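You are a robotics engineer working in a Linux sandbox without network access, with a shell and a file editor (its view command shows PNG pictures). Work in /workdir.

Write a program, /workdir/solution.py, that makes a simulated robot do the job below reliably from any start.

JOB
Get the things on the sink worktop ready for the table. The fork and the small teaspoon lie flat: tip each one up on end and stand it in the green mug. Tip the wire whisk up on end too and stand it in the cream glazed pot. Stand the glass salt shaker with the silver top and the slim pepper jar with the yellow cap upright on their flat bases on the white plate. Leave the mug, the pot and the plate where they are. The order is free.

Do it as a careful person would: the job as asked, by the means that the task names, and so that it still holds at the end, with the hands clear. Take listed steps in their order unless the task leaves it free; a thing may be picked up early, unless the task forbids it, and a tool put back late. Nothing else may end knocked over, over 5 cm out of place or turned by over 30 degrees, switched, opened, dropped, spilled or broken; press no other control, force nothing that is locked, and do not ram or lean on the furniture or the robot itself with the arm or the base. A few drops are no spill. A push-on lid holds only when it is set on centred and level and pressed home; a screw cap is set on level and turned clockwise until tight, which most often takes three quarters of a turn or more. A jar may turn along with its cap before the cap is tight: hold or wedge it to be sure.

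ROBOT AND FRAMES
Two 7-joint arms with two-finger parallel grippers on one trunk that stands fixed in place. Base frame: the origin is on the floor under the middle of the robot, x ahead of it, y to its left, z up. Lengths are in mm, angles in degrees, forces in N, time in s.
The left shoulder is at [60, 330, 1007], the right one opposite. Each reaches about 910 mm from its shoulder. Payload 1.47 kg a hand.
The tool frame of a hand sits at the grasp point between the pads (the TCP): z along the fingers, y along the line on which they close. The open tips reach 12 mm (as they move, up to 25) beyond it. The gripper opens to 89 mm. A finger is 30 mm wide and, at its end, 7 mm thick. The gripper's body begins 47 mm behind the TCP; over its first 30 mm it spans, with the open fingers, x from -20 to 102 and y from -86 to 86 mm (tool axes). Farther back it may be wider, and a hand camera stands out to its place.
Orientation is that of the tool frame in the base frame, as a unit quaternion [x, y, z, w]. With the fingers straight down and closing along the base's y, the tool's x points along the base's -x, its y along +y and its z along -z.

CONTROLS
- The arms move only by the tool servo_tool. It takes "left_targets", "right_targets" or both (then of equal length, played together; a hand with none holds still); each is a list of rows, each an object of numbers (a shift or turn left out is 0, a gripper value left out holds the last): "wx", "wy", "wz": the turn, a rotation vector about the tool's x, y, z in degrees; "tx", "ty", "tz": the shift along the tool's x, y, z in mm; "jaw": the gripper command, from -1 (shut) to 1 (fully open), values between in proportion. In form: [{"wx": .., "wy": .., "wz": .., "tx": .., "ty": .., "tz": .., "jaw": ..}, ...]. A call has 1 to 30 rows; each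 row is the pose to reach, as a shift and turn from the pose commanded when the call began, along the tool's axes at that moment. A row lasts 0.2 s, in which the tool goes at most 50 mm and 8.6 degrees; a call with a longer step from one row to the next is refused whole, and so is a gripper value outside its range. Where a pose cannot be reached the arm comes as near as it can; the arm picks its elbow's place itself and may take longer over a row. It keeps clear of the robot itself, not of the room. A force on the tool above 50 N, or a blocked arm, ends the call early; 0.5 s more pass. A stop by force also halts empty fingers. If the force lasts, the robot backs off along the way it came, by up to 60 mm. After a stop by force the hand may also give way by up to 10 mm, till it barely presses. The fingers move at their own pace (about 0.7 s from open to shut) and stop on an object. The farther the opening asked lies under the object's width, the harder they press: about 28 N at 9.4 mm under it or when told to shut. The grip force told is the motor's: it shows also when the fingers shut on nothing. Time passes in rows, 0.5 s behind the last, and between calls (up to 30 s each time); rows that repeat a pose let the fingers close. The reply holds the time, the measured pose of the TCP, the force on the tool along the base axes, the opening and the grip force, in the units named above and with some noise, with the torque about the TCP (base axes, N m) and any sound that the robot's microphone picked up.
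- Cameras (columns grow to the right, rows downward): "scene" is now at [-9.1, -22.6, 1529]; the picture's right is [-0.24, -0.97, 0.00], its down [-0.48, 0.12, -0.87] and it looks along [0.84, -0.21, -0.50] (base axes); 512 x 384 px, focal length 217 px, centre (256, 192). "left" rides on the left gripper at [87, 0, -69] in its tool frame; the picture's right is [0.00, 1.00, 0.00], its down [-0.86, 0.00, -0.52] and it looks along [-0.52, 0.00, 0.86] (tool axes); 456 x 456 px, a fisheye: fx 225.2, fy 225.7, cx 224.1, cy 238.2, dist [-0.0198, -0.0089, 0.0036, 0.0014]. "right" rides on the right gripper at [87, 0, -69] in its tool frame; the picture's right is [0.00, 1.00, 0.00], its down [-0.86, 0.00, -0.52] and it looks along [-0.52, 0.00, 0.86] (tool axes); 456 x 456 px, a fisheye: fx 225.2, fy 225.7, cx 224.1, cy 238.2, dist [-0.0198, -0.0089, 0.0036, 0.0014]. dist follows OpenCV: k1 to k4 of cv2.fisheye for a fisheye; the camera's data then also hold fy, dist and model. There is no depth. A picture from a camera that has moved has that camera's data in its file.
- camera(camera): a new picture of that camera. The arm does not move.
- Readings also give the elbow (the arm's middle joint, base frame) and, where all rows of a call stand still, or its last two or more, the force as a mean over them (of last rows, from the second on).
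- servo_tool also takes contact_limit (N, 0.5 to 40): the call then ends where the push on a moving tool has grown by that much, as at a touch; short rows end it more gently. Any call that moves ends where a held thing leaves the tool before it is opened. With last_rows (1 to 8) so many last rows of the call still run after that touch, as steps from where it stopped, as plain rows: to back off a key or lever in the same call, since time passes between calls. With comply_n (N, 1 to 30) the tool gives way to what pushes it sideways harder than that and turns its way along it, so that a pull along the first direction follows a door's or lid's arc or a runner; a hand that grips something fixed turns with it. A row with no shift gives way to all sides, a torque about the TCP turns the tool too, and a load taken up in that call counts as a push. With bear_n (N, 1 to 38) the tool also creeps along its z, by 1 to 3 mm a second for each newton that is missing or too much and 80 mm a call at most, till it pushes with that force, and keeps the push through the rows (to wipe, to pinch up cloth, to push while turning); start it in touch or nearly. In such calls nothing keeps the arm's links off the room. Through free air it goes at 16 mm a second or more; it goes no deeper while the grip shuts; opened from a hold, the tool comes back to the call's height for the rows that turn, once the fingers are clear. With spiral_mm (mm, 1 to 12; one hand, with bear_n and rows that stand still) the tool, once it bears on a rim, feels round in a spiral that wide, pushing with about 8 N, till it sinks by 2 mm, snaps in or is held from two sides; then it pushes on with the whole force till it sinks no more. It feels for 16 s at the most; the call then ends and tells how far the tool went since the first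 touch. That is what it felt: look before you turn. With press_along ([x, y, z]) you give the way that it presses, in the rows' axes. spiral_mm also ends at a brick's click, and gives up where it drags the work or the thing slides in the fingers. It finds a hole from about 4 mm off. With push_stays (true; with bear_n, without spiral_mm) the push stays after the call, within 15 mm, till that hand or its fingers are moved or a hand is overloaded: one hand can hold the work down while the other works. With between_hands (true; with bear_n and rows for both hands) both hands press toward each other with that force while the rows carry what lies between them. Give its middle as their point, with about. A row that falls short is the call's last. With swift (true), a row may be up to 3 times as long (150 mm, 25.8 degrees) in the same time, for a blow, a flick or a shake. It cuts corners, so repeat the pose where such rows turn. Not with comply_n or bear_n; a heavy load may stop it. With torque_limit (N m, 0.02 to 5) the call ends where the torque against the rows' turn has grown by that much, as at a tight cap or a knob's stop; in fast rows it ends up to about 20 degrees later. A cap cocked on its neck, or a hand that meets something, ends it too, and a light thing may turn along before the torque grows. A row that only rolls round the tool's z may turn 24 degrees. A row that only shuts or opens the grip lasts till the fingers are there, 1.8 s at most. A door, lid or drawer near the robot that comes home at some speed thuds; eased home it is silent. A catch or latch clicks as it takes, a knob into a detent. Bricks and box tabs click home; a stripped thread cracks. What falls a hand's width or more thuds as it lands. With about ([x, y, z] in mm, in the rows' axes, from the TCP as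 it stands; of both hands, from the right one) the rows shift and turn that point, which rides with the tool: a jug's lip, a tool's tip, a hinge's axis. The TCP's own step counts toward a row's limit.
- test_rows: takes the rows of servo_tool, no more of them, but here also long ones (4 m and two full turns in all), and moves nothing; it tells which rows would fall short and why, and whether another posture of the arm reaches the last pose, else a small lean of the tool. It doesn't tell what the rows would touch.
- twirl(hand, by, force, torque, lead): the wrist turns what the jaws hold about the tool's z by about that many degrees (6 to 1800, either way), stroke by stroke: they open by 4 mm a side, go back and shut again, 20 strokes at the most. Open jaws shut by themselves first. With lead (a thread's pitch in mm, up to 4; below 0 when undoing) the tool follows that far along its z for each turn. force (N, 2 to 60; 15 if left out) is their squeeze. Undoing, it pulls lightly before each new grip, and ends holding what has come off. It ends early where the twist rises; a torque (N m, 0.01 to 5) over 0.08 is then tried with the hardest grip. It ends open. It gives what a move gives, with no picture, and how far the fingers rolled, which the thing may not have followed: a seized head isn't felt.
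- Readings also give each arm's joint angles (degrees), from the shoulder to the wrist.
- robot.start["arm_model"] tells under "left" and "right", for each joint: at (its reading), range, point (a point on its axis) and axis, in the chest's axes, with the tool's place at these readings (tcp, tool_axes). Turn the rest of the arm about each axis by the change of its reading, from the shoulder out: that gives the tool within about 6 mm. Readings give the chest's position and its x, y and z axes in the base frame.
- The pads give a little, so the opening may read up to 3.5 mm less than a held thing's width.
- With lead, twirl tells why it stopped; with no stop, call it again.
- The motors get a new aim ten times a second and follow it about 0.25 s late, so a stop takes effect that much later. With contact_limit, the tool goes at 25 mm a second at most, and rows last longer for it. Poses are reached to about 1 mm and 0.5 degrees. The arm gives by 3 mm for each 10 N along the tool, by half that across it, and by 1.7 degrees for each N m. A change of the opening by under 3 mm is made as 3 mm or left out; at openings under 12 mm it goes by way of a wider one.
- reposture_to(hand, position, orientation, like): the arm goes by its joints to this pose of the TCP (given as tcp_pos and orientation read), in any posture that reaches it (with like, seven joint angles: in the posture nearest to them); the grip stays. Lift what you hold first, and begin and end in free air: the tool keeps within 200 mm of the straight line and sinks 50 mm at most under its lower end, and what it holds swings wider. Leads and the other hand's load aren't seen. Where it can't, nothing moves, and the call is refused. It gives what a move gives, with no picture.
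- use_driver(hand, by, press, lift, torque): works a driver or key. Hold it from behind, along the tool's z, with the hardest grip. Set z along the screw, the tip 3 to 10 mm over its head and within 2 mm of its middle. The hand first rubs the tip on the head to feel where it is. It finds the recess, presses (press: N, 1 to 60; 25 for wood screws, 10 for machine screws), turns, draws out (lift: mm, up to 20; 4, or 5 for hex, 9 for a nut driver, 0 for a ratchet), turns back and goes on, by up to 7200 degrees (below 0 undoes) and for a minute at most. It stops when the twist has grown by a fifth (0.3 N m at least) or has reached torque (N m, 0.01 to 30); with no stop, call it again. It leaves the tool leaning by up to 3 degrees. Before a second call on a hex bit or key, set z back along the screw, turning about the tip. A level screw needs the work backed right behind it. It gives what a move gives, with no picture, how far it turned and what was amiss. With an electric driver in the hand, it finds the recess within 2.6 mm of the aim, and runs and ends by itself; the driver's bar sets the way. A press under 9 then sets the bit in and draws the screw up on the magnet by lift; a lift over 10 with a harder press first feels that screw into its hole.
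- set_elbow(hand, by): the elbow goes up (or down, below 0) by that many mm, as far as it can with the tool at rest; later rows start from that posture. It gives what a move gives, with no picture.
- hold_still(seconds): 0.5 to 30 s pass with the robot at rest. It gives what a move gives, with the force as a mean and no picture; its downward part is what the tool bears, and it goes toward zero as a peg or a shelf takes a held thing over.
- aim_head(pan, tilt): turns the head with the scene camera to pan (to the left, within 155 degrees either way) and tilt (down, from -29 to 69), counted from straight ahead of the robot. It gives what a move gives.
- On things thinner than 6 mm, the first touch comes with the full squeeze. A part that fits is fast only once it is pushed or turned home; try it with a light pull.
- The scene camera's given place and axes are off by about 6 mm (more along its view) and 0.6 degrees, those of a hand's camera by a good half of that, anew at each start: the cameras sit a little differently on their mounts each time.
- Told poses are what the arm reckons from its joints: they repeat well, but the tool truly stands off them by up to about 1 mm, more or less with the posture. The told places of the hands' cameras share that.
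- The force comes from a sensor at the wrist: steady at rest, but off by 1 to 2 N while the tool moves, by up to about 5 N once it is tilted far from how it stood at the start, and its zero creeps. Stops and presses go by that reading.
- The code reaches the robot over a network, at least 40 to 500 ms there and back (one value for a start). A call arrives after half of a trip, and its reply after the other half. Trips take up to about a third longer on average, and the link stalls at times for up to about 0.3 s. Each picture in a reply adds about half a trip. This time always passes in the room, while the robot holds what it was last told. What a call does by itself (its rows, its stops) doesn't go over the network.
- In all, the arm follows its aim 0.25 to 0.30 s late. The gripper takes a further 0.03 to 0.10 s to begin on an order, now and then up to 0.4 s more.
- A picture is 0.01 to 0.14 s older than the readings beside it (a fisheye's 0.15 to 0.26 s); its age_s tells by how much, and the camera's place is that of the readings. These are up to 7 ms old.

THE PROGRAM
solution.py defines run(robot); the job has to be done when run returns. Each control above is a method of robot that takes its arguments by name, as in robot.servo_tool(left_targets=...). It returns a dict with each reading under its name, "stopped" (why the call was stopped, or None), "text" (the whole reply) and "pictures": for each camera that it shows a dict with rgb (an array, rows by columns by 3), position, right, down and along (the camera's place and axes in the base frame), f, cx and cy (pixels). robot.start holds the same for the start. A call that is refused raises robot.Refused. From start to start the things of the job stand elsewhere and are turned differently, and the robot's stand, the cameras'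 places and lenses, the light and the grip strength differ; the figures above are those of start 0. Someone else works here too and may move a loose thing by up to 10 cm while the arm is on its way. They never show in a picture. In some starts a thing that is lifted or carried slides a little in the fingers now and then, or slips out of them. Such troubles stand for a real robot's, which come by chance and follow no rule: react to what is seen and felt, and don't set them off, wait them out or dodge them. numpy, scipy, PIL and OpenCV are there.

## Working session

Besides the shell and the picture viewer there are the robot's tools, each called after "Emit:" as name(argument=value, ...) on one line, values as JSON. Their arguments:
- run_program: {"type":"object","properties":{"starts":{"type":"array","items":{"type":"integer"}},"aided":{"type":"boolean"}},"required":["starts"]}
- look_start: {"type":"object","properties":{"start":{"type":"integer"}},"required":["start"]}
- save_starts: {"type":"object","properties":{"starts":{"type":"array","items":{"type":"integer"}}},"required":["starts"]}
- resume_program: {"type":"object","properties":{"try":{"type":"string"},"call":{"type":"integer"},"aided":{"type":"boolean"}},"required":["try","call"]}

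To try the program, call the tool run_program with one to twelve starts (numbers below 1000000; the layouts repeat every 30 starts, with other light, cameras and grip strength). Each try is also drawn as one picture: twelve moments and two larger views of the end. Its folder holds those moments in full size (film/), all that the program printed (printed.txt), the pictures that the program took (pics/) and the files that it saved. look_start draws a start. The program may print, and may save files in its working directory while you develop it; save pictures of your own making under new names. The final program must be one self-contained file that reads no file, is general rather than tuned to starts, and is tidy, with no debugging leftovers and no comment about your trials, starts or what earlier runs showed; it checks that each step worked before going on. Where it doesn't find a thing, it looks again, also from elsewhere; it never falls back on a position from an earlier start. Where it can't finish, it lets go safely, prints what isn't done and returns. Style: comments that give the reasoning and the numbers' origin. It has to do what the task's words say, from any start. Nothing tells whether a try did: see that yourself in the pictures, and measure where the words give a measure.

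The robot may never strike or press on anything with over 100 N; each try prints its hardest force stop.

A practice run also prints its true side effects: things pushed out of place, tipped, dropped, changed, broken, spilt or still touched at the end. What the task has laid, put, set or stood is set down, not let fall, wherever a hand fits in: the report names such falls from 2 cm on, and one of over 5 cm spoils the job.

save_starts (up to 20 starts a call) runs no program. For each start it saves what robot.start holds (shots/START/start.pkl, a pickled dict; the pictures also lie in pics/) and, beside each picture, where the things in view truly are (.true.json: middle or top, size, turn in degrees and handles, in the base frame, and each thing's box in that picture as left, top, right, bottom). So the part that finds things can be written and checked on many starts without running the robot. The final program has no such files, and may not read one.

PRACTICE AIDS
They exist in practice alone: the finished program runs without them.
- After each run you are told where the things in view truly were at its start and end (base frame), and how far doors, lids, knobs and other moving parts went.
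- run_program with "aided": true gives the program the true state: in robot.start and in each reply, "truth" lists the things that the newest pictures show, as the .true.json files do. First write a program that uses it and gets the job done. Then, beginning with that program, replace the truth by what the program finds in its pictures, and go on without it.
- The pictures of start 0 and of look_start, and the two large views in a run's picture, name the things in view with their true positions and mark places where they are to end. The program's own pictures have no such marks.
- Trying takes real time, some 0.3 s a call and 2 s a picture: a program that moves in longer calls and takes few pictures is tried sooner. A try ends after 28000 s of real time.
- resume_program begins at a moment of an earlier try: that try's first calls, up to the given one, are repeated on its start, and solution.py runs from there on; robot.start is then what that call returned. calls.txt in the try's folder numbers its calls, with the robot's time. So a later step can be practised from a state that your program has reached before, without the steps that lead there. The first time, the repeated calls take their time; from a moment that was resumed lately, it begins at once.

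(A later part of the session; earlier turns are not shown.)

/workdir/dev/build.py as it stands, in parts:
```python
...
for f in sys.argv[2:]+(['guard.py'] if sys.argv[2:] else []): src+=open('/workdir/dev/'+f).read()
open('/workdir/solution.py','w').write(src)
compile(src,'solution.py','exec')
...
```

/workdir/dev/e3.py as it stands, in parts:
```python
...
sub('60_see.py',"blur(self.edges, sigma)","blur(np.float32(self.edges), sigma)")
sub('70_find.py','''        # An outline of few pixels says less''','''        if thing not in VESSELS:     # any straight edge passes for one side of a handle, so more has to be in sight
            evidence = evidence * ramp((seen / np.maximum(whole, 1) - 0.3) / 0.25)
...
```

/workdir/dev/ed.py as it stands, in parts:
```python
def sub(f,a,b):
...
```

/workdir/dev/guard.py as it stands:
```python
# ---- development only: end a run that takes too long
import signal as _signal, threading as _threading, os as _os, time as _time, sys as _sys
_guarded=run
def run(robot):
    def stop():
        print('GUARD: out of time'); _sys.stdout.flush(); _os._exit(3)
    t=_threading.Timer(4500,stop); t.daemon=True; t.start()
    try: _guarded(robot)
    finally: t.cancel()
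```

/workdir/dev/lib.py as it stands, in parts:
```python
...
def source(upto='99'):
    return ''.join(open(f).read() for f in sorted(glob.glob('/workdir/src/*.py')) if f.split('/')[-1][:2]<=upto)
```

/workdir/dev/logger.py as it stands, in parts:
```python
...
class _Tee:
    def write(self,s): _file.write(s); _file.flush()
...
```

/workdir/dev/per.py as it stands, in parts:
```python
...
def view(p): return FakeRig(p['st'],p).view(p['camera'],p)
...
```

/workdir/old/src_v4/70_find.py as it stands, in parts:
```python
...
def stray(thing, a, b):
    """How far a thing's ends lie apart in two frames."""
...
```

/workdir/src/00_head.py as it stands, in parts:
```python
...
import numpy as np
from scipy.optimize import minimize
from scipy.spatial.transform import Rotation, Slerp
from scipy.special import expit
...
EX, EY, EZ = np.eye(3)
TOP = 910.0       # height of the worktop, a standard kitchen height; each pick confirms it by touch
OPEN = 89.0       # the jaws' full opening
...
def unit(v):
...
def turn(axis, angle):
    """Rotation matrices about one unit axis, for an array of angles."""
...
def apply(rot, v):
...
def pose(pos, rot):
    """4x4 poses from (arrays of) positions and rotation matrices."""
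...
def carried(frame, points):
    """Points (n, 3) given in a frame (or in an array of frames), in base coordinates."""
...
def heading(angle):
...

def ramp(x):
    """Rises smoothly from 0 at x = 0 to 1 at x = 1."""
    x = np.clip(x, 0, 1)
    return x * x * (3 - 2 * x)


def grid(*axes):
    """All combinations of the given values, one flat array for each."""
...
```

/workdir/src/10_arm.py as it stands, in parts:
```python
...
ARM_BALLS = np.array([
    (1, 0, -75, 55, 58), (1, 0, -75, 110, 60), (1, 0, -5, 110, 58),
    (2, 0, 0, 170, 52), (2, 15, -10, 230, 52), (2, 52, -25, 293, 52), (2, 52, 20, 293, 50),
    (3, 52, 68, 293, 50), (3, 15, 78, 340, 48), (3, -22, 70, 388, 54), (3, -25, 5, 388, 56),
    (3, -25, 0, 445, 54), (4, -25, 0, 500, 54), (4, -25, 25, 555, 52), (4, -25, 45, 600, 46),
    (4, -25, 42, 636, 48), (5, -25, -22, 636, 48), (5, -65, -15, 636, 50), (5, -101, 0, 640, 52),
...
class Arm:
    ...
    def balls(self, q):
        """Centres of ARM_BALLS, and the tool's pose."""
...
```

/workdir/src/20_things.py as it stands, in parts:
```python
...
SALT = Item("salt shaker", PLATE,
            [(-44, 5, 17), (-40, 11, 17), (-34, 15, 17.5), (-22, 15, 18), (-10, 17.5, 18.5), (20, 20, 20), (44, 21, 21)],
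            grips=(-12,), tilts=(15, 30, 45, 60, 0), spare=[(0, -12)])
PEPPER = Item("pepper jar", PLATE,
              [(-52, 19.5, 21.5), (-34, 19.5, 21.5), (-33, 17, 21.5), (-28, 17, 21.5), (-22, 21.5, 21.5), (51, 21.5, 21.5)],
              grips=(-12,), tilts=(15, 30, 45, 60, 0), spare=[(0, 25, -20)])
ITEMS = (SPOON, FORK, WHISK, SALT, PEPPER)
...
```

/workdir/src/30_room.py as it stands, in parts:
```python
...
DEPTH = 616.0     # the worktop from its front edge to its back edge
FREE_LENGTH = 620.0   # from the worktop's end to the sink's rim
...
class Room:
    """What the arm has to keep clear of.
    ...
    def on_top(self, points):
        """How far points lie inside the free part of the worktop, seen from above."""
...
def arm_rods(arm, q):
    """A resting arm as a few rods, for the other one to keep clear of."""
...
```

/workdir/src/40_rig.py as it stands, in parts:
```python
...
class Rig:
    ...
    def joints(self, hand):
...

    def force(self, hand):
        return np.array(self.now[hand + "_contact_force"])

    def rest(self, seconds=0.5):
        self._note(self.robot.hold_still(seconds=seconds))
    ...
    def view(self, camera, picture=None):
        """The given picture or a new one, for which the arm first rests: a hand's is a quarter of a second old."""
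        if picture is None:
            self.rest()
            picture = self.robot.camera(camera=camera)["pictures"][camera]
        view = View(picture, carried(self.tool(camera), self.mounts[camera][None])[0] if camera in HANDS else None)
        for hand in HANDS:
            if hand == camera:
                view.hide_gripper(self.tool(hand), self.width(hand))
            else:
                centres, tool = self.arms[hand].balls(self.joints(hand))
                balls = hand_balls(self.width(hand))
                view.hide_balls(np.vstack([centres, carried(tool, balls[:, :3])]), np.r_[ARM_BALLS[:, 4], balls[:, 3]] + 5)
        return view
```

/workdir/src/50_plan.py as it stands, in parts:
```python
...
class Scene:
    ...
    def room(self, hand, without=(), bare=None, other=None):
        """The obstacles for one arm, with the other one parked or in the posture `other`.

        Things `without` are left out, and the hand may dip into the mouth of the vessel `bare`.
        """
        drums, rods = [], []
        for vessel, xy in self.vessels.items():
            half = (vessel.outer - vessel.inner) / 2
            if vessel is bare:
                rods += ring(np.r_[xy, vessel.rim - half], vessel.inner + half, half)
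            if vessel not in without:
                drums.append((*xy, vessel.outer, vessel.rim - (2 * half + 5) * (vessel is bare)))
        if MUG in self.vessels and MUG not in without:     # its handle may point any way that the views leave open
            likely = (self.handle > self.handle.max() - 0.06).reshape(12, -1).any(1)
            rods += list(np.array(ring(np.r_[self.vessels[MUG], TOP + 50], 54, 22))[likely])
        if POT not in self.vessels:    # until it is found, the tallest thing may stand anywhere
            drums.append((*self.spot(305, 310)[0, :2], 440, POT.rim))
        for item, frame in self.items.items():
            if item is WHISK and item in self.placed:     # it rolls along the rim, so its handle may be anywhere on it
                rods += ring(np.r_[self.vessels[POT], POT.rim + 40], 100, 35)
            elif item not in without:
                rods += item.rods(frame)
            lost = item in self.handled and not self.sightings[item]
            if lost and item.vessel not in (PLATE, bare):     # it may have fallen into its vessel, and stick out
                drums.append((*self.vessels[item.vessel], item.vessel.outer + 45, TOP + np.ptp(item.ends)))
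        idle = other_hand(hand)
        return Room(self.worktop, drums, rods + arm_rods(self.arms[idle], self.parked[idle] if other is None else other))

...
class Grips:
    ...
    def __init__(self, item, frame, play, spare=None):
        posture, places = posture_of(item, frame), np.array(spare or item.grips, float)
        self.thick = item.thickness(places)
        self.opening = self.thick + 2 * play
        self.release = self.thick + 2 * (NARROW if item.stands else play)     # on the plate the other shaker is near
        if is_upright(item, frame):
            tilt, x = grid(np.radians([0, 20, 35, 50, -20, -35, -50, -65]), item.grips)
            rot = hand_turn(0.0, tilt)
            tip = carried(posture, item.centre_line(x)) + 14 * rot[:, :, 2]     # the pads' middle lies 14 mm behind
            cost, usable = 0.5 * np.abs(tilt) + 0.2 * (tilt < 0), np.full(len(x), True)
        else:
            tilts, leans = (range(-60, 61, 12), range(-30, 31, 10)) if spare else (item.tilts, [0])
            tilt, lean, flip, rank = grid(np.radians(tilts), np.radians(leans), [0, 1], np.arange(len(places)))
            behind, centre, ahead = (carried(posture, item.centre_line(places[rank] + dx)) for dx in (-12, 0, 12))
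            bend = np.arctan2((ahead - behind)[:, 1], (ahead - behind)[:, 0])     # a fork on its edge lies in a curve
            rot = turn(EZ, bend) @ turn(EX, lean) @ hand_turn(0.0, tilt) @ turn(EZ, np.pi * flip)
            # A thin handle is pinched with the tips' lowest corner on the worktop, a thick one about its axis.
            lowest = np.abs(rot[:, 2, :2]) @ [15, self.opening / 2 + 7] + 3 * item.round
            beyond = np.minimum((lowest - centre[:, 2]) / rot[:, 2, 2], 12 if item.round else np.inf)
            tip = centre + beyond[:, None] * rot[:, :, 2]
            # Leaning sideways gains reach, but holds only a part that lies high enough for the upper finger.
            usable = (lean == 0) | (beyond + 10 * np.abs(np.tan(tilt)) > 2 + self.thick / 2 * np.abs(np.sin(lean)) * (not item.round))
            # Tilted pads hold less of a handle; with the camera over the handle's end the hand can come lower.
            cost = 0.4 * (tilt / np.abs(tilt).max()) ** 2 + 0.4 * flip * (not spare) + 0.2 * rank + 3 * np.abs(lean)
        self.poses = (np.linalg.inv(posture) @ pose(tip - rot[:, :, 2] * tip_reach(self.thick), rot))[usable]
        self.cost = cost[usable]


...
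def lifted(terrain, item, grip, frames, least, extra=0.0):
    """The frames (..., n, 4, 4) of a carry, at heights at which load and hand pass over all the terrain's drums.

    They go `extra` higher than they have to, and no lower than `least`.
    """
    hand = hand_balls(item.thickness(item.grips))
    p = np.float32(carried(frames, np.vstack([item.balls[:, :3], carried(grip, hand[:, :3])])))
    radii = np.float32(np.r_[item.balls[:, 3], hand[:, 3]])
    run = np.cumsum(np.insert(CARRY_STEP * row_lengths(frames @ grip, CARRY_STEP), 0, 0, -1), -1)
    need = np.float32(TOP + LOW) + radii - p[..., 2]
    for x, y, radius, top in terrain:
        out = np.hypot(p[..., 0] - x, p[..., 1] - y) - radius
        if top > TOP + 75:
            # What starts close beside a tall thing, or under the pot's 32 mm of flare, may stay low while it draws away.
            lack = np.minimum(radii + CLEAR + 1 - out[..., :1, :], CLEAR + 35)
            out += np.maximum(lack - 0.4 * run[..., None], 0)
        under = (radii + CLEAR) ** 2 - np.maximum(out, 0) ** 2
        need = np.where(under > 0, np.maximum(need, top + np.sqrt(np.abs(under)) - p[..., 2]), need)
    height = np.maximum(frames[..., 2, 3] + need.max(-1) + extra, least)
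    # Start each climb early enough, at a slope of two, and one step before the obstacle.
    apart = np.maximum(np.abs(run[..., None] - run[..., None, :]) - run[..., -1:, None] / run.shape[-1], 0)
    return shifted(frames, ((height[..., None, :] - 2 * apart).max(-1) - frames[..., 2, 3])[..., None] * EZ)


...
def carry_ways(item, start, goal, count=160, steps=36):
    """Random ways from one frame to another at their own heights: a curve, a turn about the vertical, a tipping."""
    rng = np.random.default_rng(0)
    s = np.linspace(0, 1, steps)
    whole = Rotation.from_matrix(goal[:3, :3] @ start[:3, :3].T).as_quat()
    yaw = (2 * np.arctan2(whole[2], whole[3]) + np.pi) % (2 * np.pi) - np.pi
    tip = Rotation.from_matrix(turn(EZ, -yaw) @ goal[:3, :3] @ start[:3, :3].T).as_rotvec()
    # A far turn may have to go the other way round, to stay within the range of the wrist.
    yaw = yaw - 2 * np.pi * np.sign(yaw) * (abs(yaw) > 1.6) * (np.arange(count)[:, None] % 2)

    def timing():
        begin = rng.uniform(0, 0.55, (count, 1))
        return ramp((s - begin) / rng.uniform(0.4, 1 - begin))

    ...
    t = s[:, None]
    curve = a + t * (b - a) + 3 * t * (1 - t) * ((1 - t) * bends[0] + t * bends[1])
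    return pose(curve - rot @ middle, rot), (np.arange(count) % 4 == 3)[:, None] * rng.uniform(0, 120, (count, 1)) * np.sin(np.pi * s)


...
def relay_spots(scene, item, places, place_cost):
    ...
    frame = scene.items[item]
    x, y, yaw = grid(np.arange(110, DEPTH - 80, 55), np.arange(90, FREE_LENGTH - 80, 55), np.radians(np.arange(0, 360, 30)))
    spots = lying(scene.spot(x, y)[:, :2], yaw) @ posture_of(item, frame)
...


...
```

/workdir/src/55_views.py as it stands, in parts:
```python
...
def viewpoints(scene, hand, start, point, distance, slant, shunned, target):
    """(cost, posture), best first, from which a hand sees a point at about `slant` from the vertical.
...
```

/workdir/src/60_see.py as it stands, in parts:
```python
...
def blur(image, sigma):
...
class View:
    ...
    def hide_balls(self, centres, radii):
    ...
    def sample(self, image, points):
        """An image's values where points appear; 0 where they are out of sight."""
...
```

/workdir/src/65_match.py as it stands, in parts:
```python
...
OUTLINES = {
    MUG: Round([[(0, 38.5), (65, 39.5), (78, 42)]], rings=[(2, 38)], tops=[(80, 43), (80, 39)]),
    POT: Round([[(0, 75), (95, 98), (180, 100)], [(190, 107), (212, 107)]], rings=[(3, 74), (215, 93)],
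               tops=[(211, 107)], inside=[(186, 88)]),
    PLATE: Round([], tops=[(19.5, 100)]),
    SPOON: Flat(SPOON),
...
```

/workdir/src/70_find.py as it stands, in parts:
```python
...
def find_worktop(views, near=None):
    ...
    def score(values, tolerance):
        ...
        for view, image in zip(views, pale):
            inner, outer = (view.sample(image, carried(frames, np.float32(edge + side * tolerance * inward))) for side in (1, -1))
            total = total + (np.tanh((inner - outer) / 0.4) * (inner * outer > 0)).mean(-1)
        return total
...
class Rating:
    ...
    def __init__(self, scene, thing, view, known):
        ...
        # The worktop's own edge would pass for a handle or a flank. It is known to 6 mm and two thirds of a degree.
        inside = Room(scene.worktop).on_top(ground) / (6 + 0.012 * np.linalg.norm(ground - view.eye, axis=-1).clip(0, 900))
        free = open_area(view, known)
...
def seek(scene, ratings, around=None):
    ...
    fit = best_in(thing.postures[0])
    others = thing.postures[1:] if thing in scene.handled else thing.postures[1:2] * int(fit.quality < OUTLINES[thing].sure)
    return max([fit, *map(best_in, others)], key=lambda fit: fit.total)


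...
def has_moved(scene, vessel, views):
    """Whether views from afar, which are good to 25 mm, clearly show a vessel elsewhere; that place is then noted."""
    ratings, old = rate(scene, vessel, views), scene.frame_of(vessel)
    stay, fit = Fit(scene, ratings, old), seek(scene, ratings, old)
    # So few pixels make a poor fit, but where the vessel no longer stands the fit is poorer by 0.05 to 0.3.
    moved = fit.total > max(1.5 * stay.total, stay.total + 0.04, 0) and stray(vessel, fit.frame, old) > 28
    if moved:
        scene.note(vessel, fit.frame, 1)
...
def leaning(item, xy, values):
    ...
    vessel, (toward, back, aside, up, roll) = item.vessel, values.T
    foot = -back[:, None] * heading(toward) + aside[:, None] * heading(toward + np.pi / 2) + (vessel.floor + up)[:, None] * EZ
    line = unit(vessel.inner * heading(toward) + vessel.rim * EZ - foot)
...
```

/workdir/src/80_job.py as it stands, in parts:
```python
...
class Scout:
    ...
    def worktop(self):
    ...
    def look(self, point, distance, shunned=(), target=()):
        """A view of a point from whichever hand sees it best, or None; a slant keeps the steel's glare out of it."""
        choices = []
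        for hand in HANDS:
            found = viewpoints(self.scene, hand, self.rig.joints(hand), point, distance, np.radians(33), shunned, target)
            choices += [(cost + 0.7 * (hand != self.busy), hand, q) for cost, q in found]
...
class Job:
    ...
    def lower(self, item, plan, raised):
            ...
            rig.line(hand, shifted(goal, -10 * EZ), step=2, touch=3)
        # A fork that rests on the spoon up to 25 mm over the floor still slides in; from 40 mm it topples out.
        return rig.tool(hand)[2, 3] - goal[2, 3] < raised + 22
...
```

```bash
cd /workdir/dev; cat ed.py; cp -r ../src ../old/src_v5; python3 - <<'E'
from ed import *
sub('70_find.py','''    """Whether views from afar, which are good to 25 mm, clearly show a vessel elsewhere; that place is then noted."""''','''    """Whether the views clearly show a vessel elsewhere; that place is then noted."""''')
sub('70_find.py','''    # So few pixels make a poor fit, but where the vessel no longer stands the fit is poorer by 0.05 to 0.3.
    moved = fit.total > max(1.5 * stay.total, stay.total + 0.04, 0) and stray(vessel, fit.frame, old) > 28
''','''    # A camera's axes are off by up to 0.9 degrees; from afar and at a slant, that comes to 35 mm along the worktop.
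    angle = min(np.linalg.norm(unit(fit.frame[:3, 3] - view.eye) - unit(old[:3, 3] - view.eye)) for view in views)
    apart = angle > np.radians(1.1) and stray(vessel, fit.frame, old) > 28
    # So few pixels make a poor fit, but where the vessel no longer stands the fit is poorer by 0.05 to 0.3.
    moved = apart and fit.total > max(1.5 * stay.total, stay.total + 0.04, 0)
''')
E
grep -n 'apart' ../src/70_find.py; cat ../src/30_room.py ../src/55_views.py
```

```text
def sub(f,a,b):
    p='/workdir/src/'+f; s=open(p).read(); assert s.count(a)==1,(f,a[:60],s.count(a)); open(p,'w').write(s.replace(a,b))
def between(f,a,b,new):
    p='/workdir/src/'+f; s=open(p).read(); assert s.count(a)==1,(f,a,s.count(a)); i=s.index(a); j=len(s) if b is None else s.index(b,i); open(p,'w').write(s[:i]+new+s[j:])
208:    apart = angle > np.radians(1.1) and stray(vessel, fit.frame, old) > 28
210:    moved = apart and fit.total > max(1.5 * stay.total, stay.total + 0.04, 0)
# --------------------------------------------------------------------------- the room

DEPTH = 616.0     # the worktop from its front edge to its back edge
FREE_LENGTH = 620.0   # from the worktop's end to the sink's rim
FENCE_GAP = 30.0  # the fence's posts stand 35 mm behind the worktop; 5 mm allow for error


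class Room:
    """What the arm has to keep clear of.

    The worktop's frame has its origin at the free front corner, x toward the fence, y toward the sink.
    """

    def __init__(self, worktop, drums=(), rods=()):
        self.worktop = worktop
        tap = carried(worktop, np.array([[480.0, 910.0, 0.0]]))[0]
        # Upright drums (x, y, radius, top): the tap with its spout, the robot's neck and head, and
        # the room beside each shoulder, where a laden table may stand.
        fixed = [(tap[0], tap[1], 150, 1300), (-40, 0, 120, 1650), (-50, 850, 380, 1100), (-50, -850, 380, 1100)]
        self.drums = np.array(fixed + list(drums), np.float32)
        # Rods with round ends: both ends and the radius.
        self.rods = np.array(list(rods), np.float32).reshape(-1, 7)

    def on_top(self, points):
        """How far points lie inside the free part of the worktop, seen from above."""
        local = (points - self.worktop[:3, 3]) @ self.worktop[:3, :3]
        x, y = local[..., 0], local[..., 1]
        return np.minimum(np.minimum(x, DEPTH - x), np.minimum(y, FREE_LENGTH - y))

    def gaps(self, centres, radii, top=True):
        """The gap of each ball to the room."""
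        p = centres.astype(np.float32)
        x, y, z = p[..., 0], p[..., 1], p[..., 2]
        gap = DEPTH + FENCE_GAP - (p - self.worktop[:3, 3]) @ self.worktop[:3, 0]
        if top:
            gap = np.minimum(gap, z - TOP)
        for cx, cy, radius, height in self.drums:
            out, over = np.hypot(x - cx, y - cy) - radius, z - height
            inside = np.minimum(np.maximum(out, over), 0)
            gap = np.minimum(gap, np.hypot(np.maximum(out, 0), np.maximum(over, 0)) + inside)
        for rod in self.rods:
            gap = np.minimum(gap, rod_distance(p, rod[:3], rod[3:6]) - rod[6])
        return gap - radii

    def clearance(self, centres, radii, top=True):
        """The smallest gap of each set of balls (..., n, 3)."""
        return self.gaps(centres, radii, top).min(-1)


def rod_distance(points, a, b):
    d, along = points - a, b - a
    t = np.clip(d @ along / (along @ along + 1e-6), 0, 1)
    d = d - t[..., None] * along
    return np.sqrt(np.einsum("...i,...i", d, d))


def ring(middle, radius, thickness):
    """A level ring as twelve rods."""
    corners = middle + heading(np.arange(13) * np.pi / 6) * radius
    return [np.r_[a, b, thickness] for a, b in zip(corners[:-1], corners[1:])]


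def arm_rods(arm, q):
    """A resting arm as a few rods, for the other one to keep clear of."""
    centres, tool = arm.balls(q)
    hand = carried(tool, np.array([(0, 0, -150), (0, 0, -40), (88, 0, -82), (0, 60, -20), (0, -60, -20)], float))
    pairs = [(centres[0], centres[1], 62), (centres[2], centres[5], 58), (centres[5], centres[7], 52),
             (centres[7], centres[9], 56), (centres[10], centres[16], 58), (centres[15], centres[18], 54),
             (centres[18], hand[0], 54), (hand[0], hand[1], 60), (hand[0], hand[2], 32), (hand[3], hand[4], 42)]
    return [np.r_[a, b, r] for a, b, r in pairs]


# --------------------------------------------------------------------------- free moves

class Body:
    """An arm with its jaws at some opening, in a room."""

    def __init__(self, arm, room, width):
        self.arm, self.room = arm, room
        self.hand = hand_balls(width)

    def _arm_gaps(self, centres, tool):
        # The camera can fold back onto the arm's own links up to the forearm.
        camera = carried(tool, BODY_BALLS[5:6, :3])
        own = np.linalg.norm(centres[..., :15, :] - camera, axis=-1) - ARM_BALLS[:15, 4] - BODY_BALLS[5, 3]
        return np.concatenate([self.room.gaps(centres, ARM_BALLS[:, 4]), own.min(-1, keepdims=True)], -1)

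    def arm_clearance(self, q):
        return self._arm_gaps(*self.arm.balls(q)).min(-1)

    def hand_clearance(self, tools, touching=False):
        """With `touching`, the fingers may reach the worktop; the gripper's body never may."""
        centres = carried(tools, self.hand[:, :3])
        gap = self.room.clearance(centres, self.hand[:, 3], top=not touching)
        big = self.hand[:, 3] > 15
        return np.minimum(gap, (centres[..., big, 2] - self.hand[big, 3] - TOP).min(-1))

    def gaps(self, q):
        """The gap of each part of arm and hand."""
        centres, tool = self.arm.balls(q)
        hand = self.room.gaps(carried(tool, self.hand[:, :3]), self.hand[:, 3])
        return np.concatenate([self._arm_gaps(centres, tool), hand], -1)

    def can_follow(self, q, *tools, least=8.0):
        """The posture after the servo's straight moves through the tool poses; None if the arm cannot make them."""
        path, fine = self.arm.follow(q, as_rows([self.arm.forward(q), *tools], 25))
        gap = self.arm_clearance(np.vstack([q, path]))
        return path[-1] if fine and gap.min() > min(least, gap[0] - 1) else None


def find_route(body, start, goal):
    """Postures to pass through, joined by straight lines in joint space; None if no way is found.

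    Two via points are moved about by the cross-entropy method until the way is short and clear.
    """
    wanted, least = 35.0, 15.0     # gaps; the lesser is the error of the balls plus that of the things' places
    ends = body.gaps(np.array([start, goal]))
    weight = np.array([1, 1, 0.8, 0.8, 0.4, 0.4, 0.3])

    def judge(ways, steps):
        t = (np.arange(steps) + 0.5)[:, None] / steps
        q = (ways[:, :-1, None] + t * np.diff(ways, axis=1)[:, :, None]).reshape(len(ways), -1, 7)
        gap = body.gaps(q)
        # The gap of a part that is tight at one end of the way need only grow as the arm leaves that end.
        eased = np.minimum(ends[0] + 25 * np.linalg.norm(q - start, axis=-1, keepdims=True),
                           ends[1] + 25 * np.linalg.norm(q - goal, axis=-1, keepdims=True)) - 3
        fault = np.maximum(np.minimum(least, eased) - gap, 0).max((1, 2))
        cost = np.linalg.norm(np.diff(ways, axis=1) * weight, axis=-1).sum(1)
        cost += 0.05 * np.maximum(np.minimum(wanted, eased) - gap, 0).max((1, 2))
        return cost + 0.3 * fault + 2 * (fault > 0), fault

    def is_clear(way):
        steps = int(np.abs(np.diff(way, axis=0)).max() / 0.015) + 2
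        return judge(way[None], steps)[1][0] <= 0

    straight = np.array([start, goal])
    if is_clear(straight):
        return straight
    rng = np.random.default_rng(0)
    for spread, steps in ((0.2, 8), (0.45, 12), (0.8, 16)):
        mean = start + np.array([[1 / 3], [2 / 3]]) * (goal - start)
        sigma, best = np.full((2, 7), spread), mean
        for _ in range(14):
            # Half of the scatter moves both via points together, which lifts a whole stretch.
            via = mean + sigma * (rng.normal(size=(90, 2, 7)) + rng.normal(size=(90, 1, 7))) / np.sqrt(2)
            via[0] = best
            via = np.clip(via, *JOINT_RANGE.T)
            ways = np.concatenate([np.broadcast_to(start, (90, 1, 7)), via, np.broadcast_to(goal, (90, 1, 7))], 1)
            order = np.argsort(judge(ways, steps)[0])[:14]
            best, mean = via[order[0]], via[order].mean(0)
            sigma = 0.4 * sigma + 0.6 * via[order].std(0) + 0.005
        for way in ways[order[:5]]:
            if is_clear(way):
                return way
    return None


# --------------------------------------------------------------------------- choosing views

CAMERA = np.array([87.0, 0, -69])    # a hand's camera in the tool frame
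SIGHT = unit([-0.3, 0, 0.95])        # the middle of that part of its picture which the gripper leaves free


def viewpoints(scene, hand, start, point, distance, slant, shunned, target):
    """(cost, posture), best first, from which a hand sees a point at about `slant` from the vertical.

    Views from the directions of the `shunned` points count as poor ones. Only the things in `target` may be in the way.
    """
    yaw, tilt, reach = grid(np.radians(np.arange(0, 360, 20)), np.radians(np.arange(-87, 55, 10)), [1.0, 1.2, 1.5])
    rot = hand_turn(yaw, tilt)
    sight = rot @ SIGHT
    eyes = point - (distance * reach)[:, None] * sight
    tools = pose(eyes - rot @ CAMERA, rot)
    cost = ((np.arccos(-sight[:, 2]) - slant) / np.radians(22)) ** 2 + 3 * (reach - 1)
    for eye in shunned:
        cost += 2.5 * np.exp(-(1 - sight @ unit(point - eye)) / 0.1)
    line = point + np.linspace(0.15, 1, 10)[:, None] * (eyes - point)[:, None]
    if POT in scene.vessels:
        cost += 0.1 * np.clip(20 - scene.room(hand, without=target).clearance(line, 0.0, top=False), 0, 40)
    body = scene.body(hand, OPEN)
    # The hand stays higher than a shaker, in case that one is not where it is believed to be.
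    lowest = (carried(tools, body.hand[:, :3])[..., 2] - body.hand[:, 3]).min(1)
    cost += 100 * ((lowest < TOP + 115) | (body.hand_clearance(tools) < 20))
    live = np.flatnonzero(cost < min(cost.min() + 6, 100))
    index, q, awkward = good_postures(body, tools[live], keep=2, step=10.0)
    cost = cost[live[index]] + awkward + 0.2 * np.linalg.norm(q - start, axis=1)
    return [(cost[k], q[k]) for k in np.argsort(cost)[:4]]
```

```bash
cd /workdir; cat src/60_see.py src/65_match.py
```

```text
# --------------------------------------------------------------------------- pictures

SIZE = 520        # pictures are redrawn in stereographic projection, which is quick to compute and keeps angles
FOCAL = 450.0     # twice the cameras' focal length keeps their resolution
BINS = 12         # edge directions
PIXELS = np.float32(np.dstack(np.indices((SIZE, SIZE))[::-1]))
PLANE = (PIXELS - SIZE / 2) / FOCAL
RAYS = unit(np.dstack([2 * PLANE, 1 - (PLANE ** 2).sum(-1)]))


def blur(image, sigma):
    return cv2.GaussianBlur(image, (0, 0), sigma)


class View:
    """A picture with its camera's pose, reduced to its edges."""

    def __init__(self, picture, eye=None):
        self.eye = np.array(picture["position"], float) if eye is None else eye
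        self.axes = np.array([picture["right"], picture["down"], picture["along"]], float)
        angle = np.arccos(RAYS[..., 2])
        if picture.get("model") == "fisheye":
            radius = angle * np.polyval([*picture["dist"][::-1], 1], angle ** 2)
        else:
            radius = np.tan(np.minimum(angle, 1.3))
        source = unit(PLANE) * radius[..., None] * [picture["f"], picture.get("fy", picture["f"])]
        source = np.float32(source + [picture["cx"], picture["cy"]])
        self.rgb = cv2.remap(np.float32(picture["rgb"]), source, None, cv2.INTER_CUBIC, borderMode=cv2.BORDER_REPLICATE)
        # The fisheye's round field ends at about 63 degrees.
        self.free = (angle < 1.07) & (source > 0).all(-1) & (source < np.array(picture["rgb"].shape[1::-1]) - 1).all(-1)
        self._evidence = {}

    def hide_balls(self, centres, radii):
        to = centres - self.eye
        limit = np.cos(np.arcsin(np.minimum(radii / np.linalg.norm(to, axis=1), 1)))
        self.free &= (np.float32(RAYS) @ np.float32(self.axes @ unit(to).T) < limit).all(-1)

    def hide_gripper(self, tool, width):
        """Leaves out the hand's own fingers, and all that lies behind the front edge of the gripper's body."""
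        fingers = hand_balls(width)[len(BODY_BALLS):]
        self.hide_balls(carried(tool, fingers[:, :3]), fingers[:, 3] + 3)
        edge = carried(tool, np.array([[31.0, 0, -46]]))[0]
        self.free &= RAYS @ self.axes @ np.cross(tool[:3, 1], edge - self.eye) > 0

    def project(self, points):
        d = (np.float32(points) - np.float32(self.eye)) @ np.float32(self.axes.T)
        scale = FOCAL / (np.sqrt(np.einsum("...i,...i", d, d)) + d[..., 2] + 1e-3)
        return d[..., :2] * scale[..., None] + SIZE / 2

    def at_height(self, z):
        """Where each pixel's ray comes down to a height; rays that do not go down end far away."""
        rays = RAYS @ self.axes
        return self.eye + rays * (z - self.eye[2]) / np.minimum(rays[..., 2:], -1e-3)

    @cached_property
    def edges(self):
        """The crests of the colour gradient, as a strength from 0 to 1 for each direction."""
        smooth = blur(self.rgb, 0.8)
        gx, gy = (cv2.Sobel(smooth, cv2.CV_32F, *order, scale=1 / 8) for order in ((1, 0), (0, 1)))
        a, b = blur((gx * gx - gy * gy).mean(-1), 0.7), blur((2 * gx * gy).mean(-1), 0.7)
        slope, normal = np.sqrt(np.hypot(a, b)), np.arctan2(b, a) / 2
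        step = np.dstack([np.cos(normal), np.sin(normal)])
        beside = [cv2.remap(slope, PIXELS + k * step, None, cv2.INTER_LINEAR) for k in (1, -1, 3, -3)]
        # Blurred reflections in the worktop are steep too, but have no crest that stands out.
        height = (slope >= np.maximum(*beside[:2])) * np.maximum(slope - np.minimum(*beside[2:]), 0)
        grain = np.percentile(slope[self.free & (smooth.min(-1) < 250)], 25)
        strength = self.free * height ** 4 / (height ** 4 + (2 * grain + 0.6) ** 4)
        off = normal[..., None] + np.pi / 2 - np.float32(np.arange(BINS) * np.pi / BINS)
        return np.float16(strength[..., None] * np.exp(-(np.sin(off) / 0.33) ** 2))

    def sample(self, image, points):
        """An image's values where points appear; 0 where they are out of sight."""
        column, row = np.moveaxis(np.clip(self.project(points) + 0.5, 0, SIZE - 1).astype(np.int32), -1, 0)
        return image[row, column] * self.free[row, column]

    @cached_property
    def yellow(self):
        """The fence's brown has far less green in it than the jar's cap, and the floor far more blue."""
        red, green, blue = np.moveaxis(blur(self.rgb, 1.0) + 8, -1, 0)
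        return ramp((green / red - 0.68) / 0.12) * ramp(((green - blue) / green - 0.33) / 0.17)

    def evidence(self, sigma):
        """For each pixel and direction, what speaks for an outline passing there, give or take sigma pixels."""
        level = max(round(2 * np.log2(sigma)), 0)
        if level not in self._evidence:
            sigma = 2 ** (level / 2)
            near = np.minimum(blur(np.float32(self.edges), sigma) * 3 * sigma, 1)     # a blurred line peaks at 0.4 / sigma
            # An edge counts for little where such edges are all about, and a missing one where glare hides it.
            small = cv2.resize(near, None, fx=0.25, fy=0.25, interpolation=cv2.INTER_AREA)
            clutter = cv2.resize(blur(small, 3 + sigma), (SIZE, SIZE))
            glare = blur(np.float32(self.rgb.min(-1) > 244), 2)[..., None]
            self._evidence[level] = np.float16(near * (1 - clutter) - 0.3 * (1 - 0.7 * glare))
        return self._evidence[level]


# --------------------------------------------------------------------------- matching outlines

class Outline:
    """The lines along which a picture should show a thing's edges, as strokes of rows; a row begins with x, y, z."""

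    fine = 2.0     # mm by which an edge may lie off its place: about the error of the outlines and of a camera's mount
    sure = 0.13    # a mean evidence that chance does not reach: it stays under 0.1, and a true fit has 0.15 to 0.6

    def __init__(self, strokes, middle, radius):
        self.strokes, self.middle, self.radius = [np.array(stroke, float) for stroke in strokes], middle, radius

    def rows(self, spacing):
        """Evenly spaced rows, and which of them are joined to the next."""
        rows, joined = [], []
        for stroke in self.strokes:
            at = np.r_[0, np.cumsum(np.linalg.norm(np.diff(stroke[:, :3], axis=0), axis=1))]
            t = np.linspace(0, at[-1], int(at[-1] / spacing + 2.5))
            rows.append(np.stack([np.interp(t, at, column) for column in stroke.T], -1))
            joined.append(t < t[-1])
        return np.float32(np.vstack(rows)), np.flatnonzero(np.concatenate(joined))

    def trace(self, rows, frames, eye):
        """Where the rows lie for each frame, and which of them show from the eye."""
        return carried(frames, rows), np.ones((len(frames), len(rows)), bool)


class Flat(Outline):
    """Cutlery shows both its edges and the end of its handle; a fork also the gaps between its tines."""

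    def __init__(self, item, tines=None):
        x, width = item.profile[:, 0], item.profile[:, 1:2]
        edges = [item.centre_line(x) + share * width * EY for share in (1, -1, 0.35, -0.35)]
        strokes = edges[:2] + [[edges[0][0], edges[1][0]]] + [edge[x >= tines] for edge in edges[2:] if tines]
        super().__init__(strokes, item.centre_line(0), np.ptp(item.ends) / 2)


class Round(Outline):
    """A solid of revolution, by (height, radius) along an axis from its foot.

    It shows the flanks of its walls, the near half of `rings`, the far side of rings `inside` it, and
    the whole of a ring round a face that looks at the camera: `tops` look up the axis, `bases` down.
    """

    def __init__(self, walls, rings=(), tops=(), bases=(), inside=(), item=None):
        self.foot, self.up = (np.zeros(3), EZ) if item is None else (item.foot, item.up)
        strokes = []
        for face, span, circles in ((0, 180, rings), (1, 180, tops), (-1, 180, bases), (1, 80, inside)):
            angle = np.radians(180 + np.linspace(-span, span, 41))
            for height, radius in circles:     # a row is x, y, z, radius, slope, flank, face
                strokes.append(np.c_[heading(angle) * radius + height * EZ, np.tile([radius, 0, 0, face], (41, 1))])
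        for wall in walls:
            for (z0, r0), (z1, r1) in zip(wall[:-1], wall[1:]):
                slope = (r1 - r0) / (z1 - z0)
                strokes += [[(0, 0, z0, r0, slope, flank, 0), (0, 0, z1, r1, slope, flank, 0)] for flank in (1, -1)]
        height, radius = np.vstack(strokes).max(0)[2:4]
        super().__init__(strokes, self.foot + self.up * height / 2, np.hypot(height / 2, radius))

    def trace(self, rows, frames, eye):
        x, y, z, radius, slope, flank, face = rows.T
        foot, up = carried(frames, np.float32(self.foot[None])), (frames[:, :3, :3] @ np.float32(self.up))[:, None]
        height = ((eye - foot) * up).sum(-1)
        out = eye - foot - height[..., None] * up
        far = np.linalg.norm(out, axis=-1) + 1e-3
        out = out / far[..., None]
        # The cosine of the angle round the axis at which the wall turns away from the camera.
        limit = (radius + slope * (height - z)) / far
        cos = np.clip(limit, -1, 1)
        x, y = np.where(flank, radius * cos, x), np.where(flank, radius * flank * np.sqrt(1 - cos * cos), y)
        shown = np.where(flank, np.abs(limit) < 1, (x > limit * radius) | (face * (height - z) > 0))
        return foot + np.stack([x, y, z + 0 * x], -1) @ np.concatenate([out, np.cross(up, out), up], 1), shown


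# Each line is where edges gather when many pictures of the thing are laid over each other.
OUTLINES = {
    MUG: Round([[(0, 38.5), (65, 39.5), (78, 42)]], rings=[(2, 38)], tops=[(80, 43), (80, 39)]),
    POT: Round([[(0, 75), (95, 98), (180, 100)], [(190, 107), (212, 107)]], rings=[(3, 74), (215, 93)],
               tops=[(211, 107)], inside=[(186, 88)]),
    PLATE: Round([], tops=[(19.5, 100)]),
    SPOON: Flat(SPOON),
    FORK: Flat(FORK, tines=50),
    WHISK: Round([[(7, 13), (25, 24), (50, 27), (75, 24), (105, 17), (135, 8), (163, 4)], [(164, 10.3), (278, 10.3)]],
                 rings=[(164, 10.3)], tops=[(278, 10.3)], item=WHISK),
    SALT: Round([[(0, 18), (30, 18), (50, 16), (78, 16)]], rings=[(50, 16), (66, 15.5)], tops=[(77, 15.5)],
                bases=[(0, 18)], item=SALT),
    PEPPER: Round([[(3, 21.3), (72, 21.3)], [(85, 19), (103, 19)]], rings=[(71, 20.5), (85, 19.3)], tops=[(103, 18.3)],
                  bases=[(3, 20)], item=PEPPER),
}
STRAP = np.array([(44, 0, 66), (55, 0, 70), (67, 0, 64), (72, 0, 50), (66, 0, 35), (55, 0, 27), (43, 0, 22)])
MUG_HANDLE = Outline([STRAP + 5.5 * EY, STRAP - 5.5 * EY], STRAP.mean(0), 30)
# The pot's edges are rounded and faint; in return, so long an outline hardly fits by chance.
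OUTLINES[POT].fine, OUTLINES[POT].sure = 4.0, 0.09


def match(view, free, outline, frames, tolerance):
    """For each frame: the evidence summed along the outline, its length in sight, and its whole length (pixels)."""
    rows, joined = outline.rows(2.5 * tolerance + 2)
    frames, eye = np.float32(frames), np.float32(view.eye)
    middles = carried(frames, np.float32(outline.middle[None]))[:, 0]
    distance = np.linalg.norm(middles - eye, axis=1)
    off_centre = np.linalg.norm(view.project(middles) - SIZE / 2, axis=1)
    live = np.flatnonzero(off_centre < SIZE / 2 + 0.3 * FOCAL * outline.radius / distance)
    sums = np.zeros((3, len(frames)))
    if len(live) == 0:
        return sums
    evidence = view.evidence(tolerance * FOCAL / 2 / np.percentile(distance[live], 30)).ravel()
    for part in np.array_split(live, len(live) * len(rows) // 60000 + 1):
        points, shown = outline.trace(rows, frames[part], eye)
        pixels = view.project(points)
        a, step = pixels[:, joined], pixels[:, joined + 1] - pixels[:, joined]
        column, row = np.moveaxis(np.clip(a + step / 2 + 0.5, 0, SIZE - 1).astype(np.int32), -1, 0)
        direction = (np.arctan2(step[..., 1], step[..., 0]) * (BINS / np.pi) + (2 * BINS + 0.5)).astype(np.int32) % BINS
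        length = np.sqrt(step[..., 0] ** 2 + step[..., 1] ** 2) * (shown[:, joined] & shown[:, joined + 1])
        index = row * SIZE + column
        seen = length * free.ravel()[index]
        sums[:, part] = (seen * evidence[index * BINS + direction]).sum(1), seen.sum(1), length.sum(1)
    return sums


def climb(score, values, steps, rounds):
    """Moves each row of parameters uphill, by ever smaller steps."""
    moves = np.stack(grid(*[(0, -1, 1)] * len(steps)), -1)
    moves = moves[np.abs(moves).sum(1) <= 3 - (len(steps) > 3)] * steps
    for _ in range(rounds):
        trials = values[:, None] + moves
        scores = score(trials.reshape(-1, len(steps))).reshape(len(values), -1)
        values, moves = trials[np.arange(len(values)), scores.argmax(1)], moves / 1.6
    return values, scores.max(1)


def search(score, values, steps, coarse, fine):
    """The best few distinct parameters, from a grid with these steps; score takes parameters and a tolerance."""
    steps, scores, parts = np.array(steps, float), np.empty(len(values)), len(values) // 15000 + 1
    for k in range(parts):     # in parts, to save memory
        scores[k::parts] = score(values[k::parts], coarse)
    values = values[np.argsort(-scores)[:200]]
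    values, scores = climb(lambda v: score(v, (coarse + fine) / 2), values, steps / 2, 2)
    best = []
    for row in values[np.argsort(-scores)]:
        if len(best) < 8 and all(np.abs((row - other) / steps).max() > 0.7 for other in best):
            best.append(row)
    values, scores = climb(lambda v: score(v, fine), np.array(best), steps / 3, 3)
    return values[np.argsort(-scores)]
```

```bash
cd /workdir; awk 'length>120{print FILENAME":"FNR":"length}' src/*.py; python3 -m pyflakes --version 2>&1 | head -1; python3 -m pycodestyle --version 2>&1 | head -1; cat dev/build.py; cd dev; python3 build.py 99; python3 - <<'E'
import ast,re,collections
s=open('/workdir/solution.py').read(); t=ast.parse(s)
names=collections.Counter(re.findall(r'[A-Za-z_]\w*',re.sub(r'#.*','',s)))
for n in ast.walk(t):
    if isinstance(n,(ast.FunctionDef,ast.ClassDef)) and names[n.name]<2: print('unused def',n.name)
    if isinstance(n,ast.Name) and isinstance(n.ctx,ast.Store) and names[n.id]<2: print('unused name',n.id)
    if isinstance(n,ast.Attribute) and isinstance(n.ctx,ast.Store) and len(re.findall(r'\.'+n.attr+r'\b',s))<2: print('unused attr',n.attr)
    if isinstance(n,ast.alias) and names[(n.asname or n.name)]<2: print('unused import',n.name)
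    if isinstance(n,ast.FunctionDef):
        loads={x.id for x in ast.walk(n) if isinstance(x,ast.Name) and isinstance(x.ctx,ast.Load)}
        for a in n.args.args:
            if a.arg not in loads and a.arg!='self': print('unused arg',n.name,a.arg)
        for x in ast.walk(n):
            if isinstance(x,ast.Name) and isinstance(x.ctx,ast.Store) and x.id not in loads and x.id!='_': print('unused local',n.name,x.id)
E
```

```text
src/20_things.py:130:121
src/20_things.py:133:124
src/40_rig.py:116:123
src/50_plan.py:64:121
src/50_plan.py:135:134
src/50_plan.py:304:121
src/50_plan.py:347:134
src/50_plan.py:424:124
src/60_see.py:89:123
src/70_find.py:33:130
src/70_find.py:76:123
src/70_find.py:153:124
src/70_find.py:247:126
src/80_job.py:66:121
python3.13: No module named pyflakes
python3.13: No module named pycodestyle
import sys,lib
src=lib.source(sys.argv[1])
for f in sys.argv[2:]+(['guard.py'] if sys.argv[2:] else []): src+=open('/workdir/dev/'+f).read()
open('/workdir/solution.py','w').write(src)
compile(src,'solution.py','exec')
import os,runpy,dis,builtins,types
os.chdir('/tmp'); out=sys.stdout; g=runpy.run_path('/workdir/solution.py'); sys.stdout=out
def names(c):
    for i in dis.get_instructions(c):
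        if i.opname=='LOAD_GLOBAL': yield i.argval
    for k in c.co_consts:
        if isinstance(k,types.CodeType): yield from names(k)
print('undefined:',{n for n in names(compile(src,'s','exec')) if n not in g and not hasattr(builtins,n)})
undefined: set()
unused import minimize
unused def force
unused arg trace eye
unused def __call__
```

```bash
cd /workdir/dev; python3 - <<'E'
from ed import *
sub('00_head.py','from scipy.optimize import minimize\n','')
sub('00_head.py','TOP = 910.0       # height of the worktop, a standard kitchen height; each pick confirms it by touch','TOP = 910.0       # the worktop, at a standard kitchen height; where a millimetre matters it is found by touch')
sub('40_rig.py','''    def force(self, hand):
        return np.array(self.now[hand + "_contact_force"])

''','')
sub('20_things.py','''            [(-44, 5, 17), (-40, 11, 17), (-34, 15, 17.5), (-22, 15, 18), (-10, 17.5, 18.5), (20, 20, 20), (44, 21, 21)],''','''            [(-44, 5, 17), (-40, 11, 17), (-34, 15, 17.5), (-22, 15, 18), (-10, 17.5, 18.5), (20, 20, 20),
             (44, 21, 21)],''')
sub('20_things.py','''              [(-52, 19.5, 21.5), (-34, 19.5, 21.5), (-33, 17, 21.5), (-28, 17, 21.5), (-22, 21.5, 21.5), (51, 21.5, 21.5)],''','''              [(-52, 19.5, 21.5), (-34, 19.5, 21.5), (-33, 17, 21.5), (-28, 17, 21.5), (-22, 21.5, 21.5),
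               (51, 21.5, 21.5)],''')
sub('40_rig.py','''                view.hide_balls(np.vstack([centres, carried(tool, balls[:, :3])]), np.r_[ARM_BALLS[:, 4], balls[:, 3]] + 5)''','''                view.hide_balls(centres, ARM_BALLS[:, 4] + 5)
                view.hide_balls(carried(tool, balls[:, :3]), balls[:, 3] + 5)''')
sub('50_plan.py','''        return Room(self.worktop, drums, rods + arm_rods(self.arms[idle], self.parked[idle] if other is None else other))''','''        rods += arm_rods(self.arms[idle], self.parked[idle] if other is None else other)
        return Room(self.worktop, drums, rods)''')
sub('50_plan.py','''            usable = (lean == 0) | (beyond + 10 * np.abs(np.tan(tilt)) > 2 + self.thick / 2 * np.abs(np.sin(lean)) * (not item.round))''','''            needed = 2 + self.thick / 2 * np.abs(np.sin(lean)) * (not item.round)
            usable = (lean == 0) | (beyond + 10 * np.abs(np.tan(tilt)) > needed)''')
sub('50_plan.py','''            # What starts close beside a tall thing, or under the pot's 32 mm of flare, may stay low while it draws away.''','''            # What starts close to a tall thing, or under the pot's 32 mm of flare, may stay low while it draws away.''')
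sub('50_plan.py','''    return pose(curve - rot @ middle, rot), (np.arange(count) % 4 == 3)[:, None] * rng.uniform(0, 120, (count, 1)) * np.sin(np.pi * s)''','''    arch = (np.arange(count) % 4 == 3)[:, None] * rng.uniform(0, 120, (count, 1)) * np.sin(np.pi * s)
    return pose(curve - rot @ middle, rot), arch''')
sub('50_plan.py','''    """Random ways from one frame to another at their own heights: a curve, a turn about the vertical, a tipping."""''','''    """Random ways from one frame to another: a curve, a turn about the vertical and a tipping.

    Also returns extra heights for them; every fourth one arches up, which may suit the arm better.
    """''')
sub('50_plan.py','''    x, y, yaw = grid(np.arange(110, DEPTH - 80, 55), np.arange(90, FREE_LENGTH - 80, 55), np.radians(np.arange(0, 360, 30)))''','''    x, y, yaw = grid(np.arange(110, DEPTH - 80, 55), np.arange(90, FREE_LENGTH - 80, 55), compass(30))''')
sub('60_see.py','''            near = np.minimum(blur(np.float32(self.edges), sigma) * 3 * sigma, 1)     # a blurred line peaks at 0.4 / sigma''','''            # A blurred line peaks at 0.4 / sigma.
            near = np.minimum(blur(np.float32(self.edges), sigma) * 3 * sigma, 1)''')
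sub('70_find.py','''            inner, outer = (view.sample(image, carried(frames, np.float32(edge + side * tolerance * inward))) for side in (1, -1))''','''            inner, outer = (view.sample(image, carried(frames, np.float32(edge + side * tolerance * inward)))
                            for side in (1, -1))''')
sub('70_find.py','''        inside = Room(scene.worktop).on_top(ground) / (6 + 0.012 * np.linalg.norm(ground - view.eye, axis=-1).clip(0, 900))''','''        error = 6 + 0.012 * np.linalg.norm(ground - view.eye, axis=-1).clip(0, 900)
        inside = Room(scene.worktop).on_top(ground) / error''')
sub('70_find.py','''    others = thing.postures[1:] if thing in scene.handled else thing.postures[1:2] * int(fit.quality < OUTLINES[thing].sure)''','''    others = thing.postures[1:]
    if thing not in scene.handled:     # it rests in the usual way, or at worst it has fallen or turned over
        others = others[:1] if fit.quality < OUTLINES[thing].sure else []''')
sub('70_find.py','''    foot = -back[:, None] * heading(toward) + aside[:, None] * heading(toward + np.pi / 2) + (vessel.floor + up)[:, None] * EZ''','''    foot = apply(turn(EZ, toward), np.c_[-back, aside, vessel.floor + up])''')
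sub('80_job.py','''            found = viewpoints(self.scene, hand, self.rig.joints(hand), point, distance, np.radians(33), shunned, target)''','''            found = viewpoints(self.scene, hand, self.rig.joints(hand), point, distance, shunned, target)''')
sub('80_job.py','''"""A view of a point from whichever hand sees it best, or None; a slant keeps the steel's glare out of it."""''','''"""A view of a point from whichever hand sees it best, or None."""''')
sub('55_views.py','def viewpoints(scene, hand, start, point, distance, slant, shunned, target):','def viewpoints(scene, hand, start, point, distance, shunned, target):')
sub('55_views.py','at about `slant` from the vertical','at about SLANT')
sub('55_views.py','- slant) /','- SLANT) /')
sub('55_views.py','''that part of its picture which the gripper leaves free
''','''that part of its picture which the gripper leaves free
SLANT = np.radians(33)               # from the vertical; it keeps the glare of the steel out of a view
''')
sub('80_job.py','''        # A fork that rests on the spoon up to 25 mm over the floor still slides in; from 40 mm it topples out.''','''        # A fork may come down on the teaspoon's bowl, 20 mm over the floor; any higher, it could topple out.''')
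sub('00_head.py','''def ramp(x):''','''def compass(step):
    """Angles all round, every `step` degrees."""
    return np.radians(np.arange(0, 360, step))


def ramp(x):''')
import re,glob
for p in glob.glob('/workdir/src/*.py'):
    s=open(p).read(); s=re.sub(r'np\.radians\(np\.arange\(0, 360, (\d+)\)\)',r'compass(\1)',s); open(p,'w').write(s)
E
python3 build.py 99; awk 'length>120{print FILENAME":"FNR":"length}' ../src/*.py; grep -n '\.force(\|minimize\|viewpoints(' *.py | cut -c1-80 | head
```

```text
undefined: set()
eyes_truth.py:37:    if t: print('  spy',tag,'centre in tool',(tool[:3,:3].T@(t[
```

```bash
cd /workdir/dev; export OMP_NUM_THREADS=1; python3 build.py 99; cp ../solution.py ../old/solution_fallback2.py; python3 build.py 99 truthscene.py logger.py; df -h /workdir | tail -1
```

```text
undefined: set()
undefined: set()
/dev/vda        252G  6.7G   75G   9% /
```

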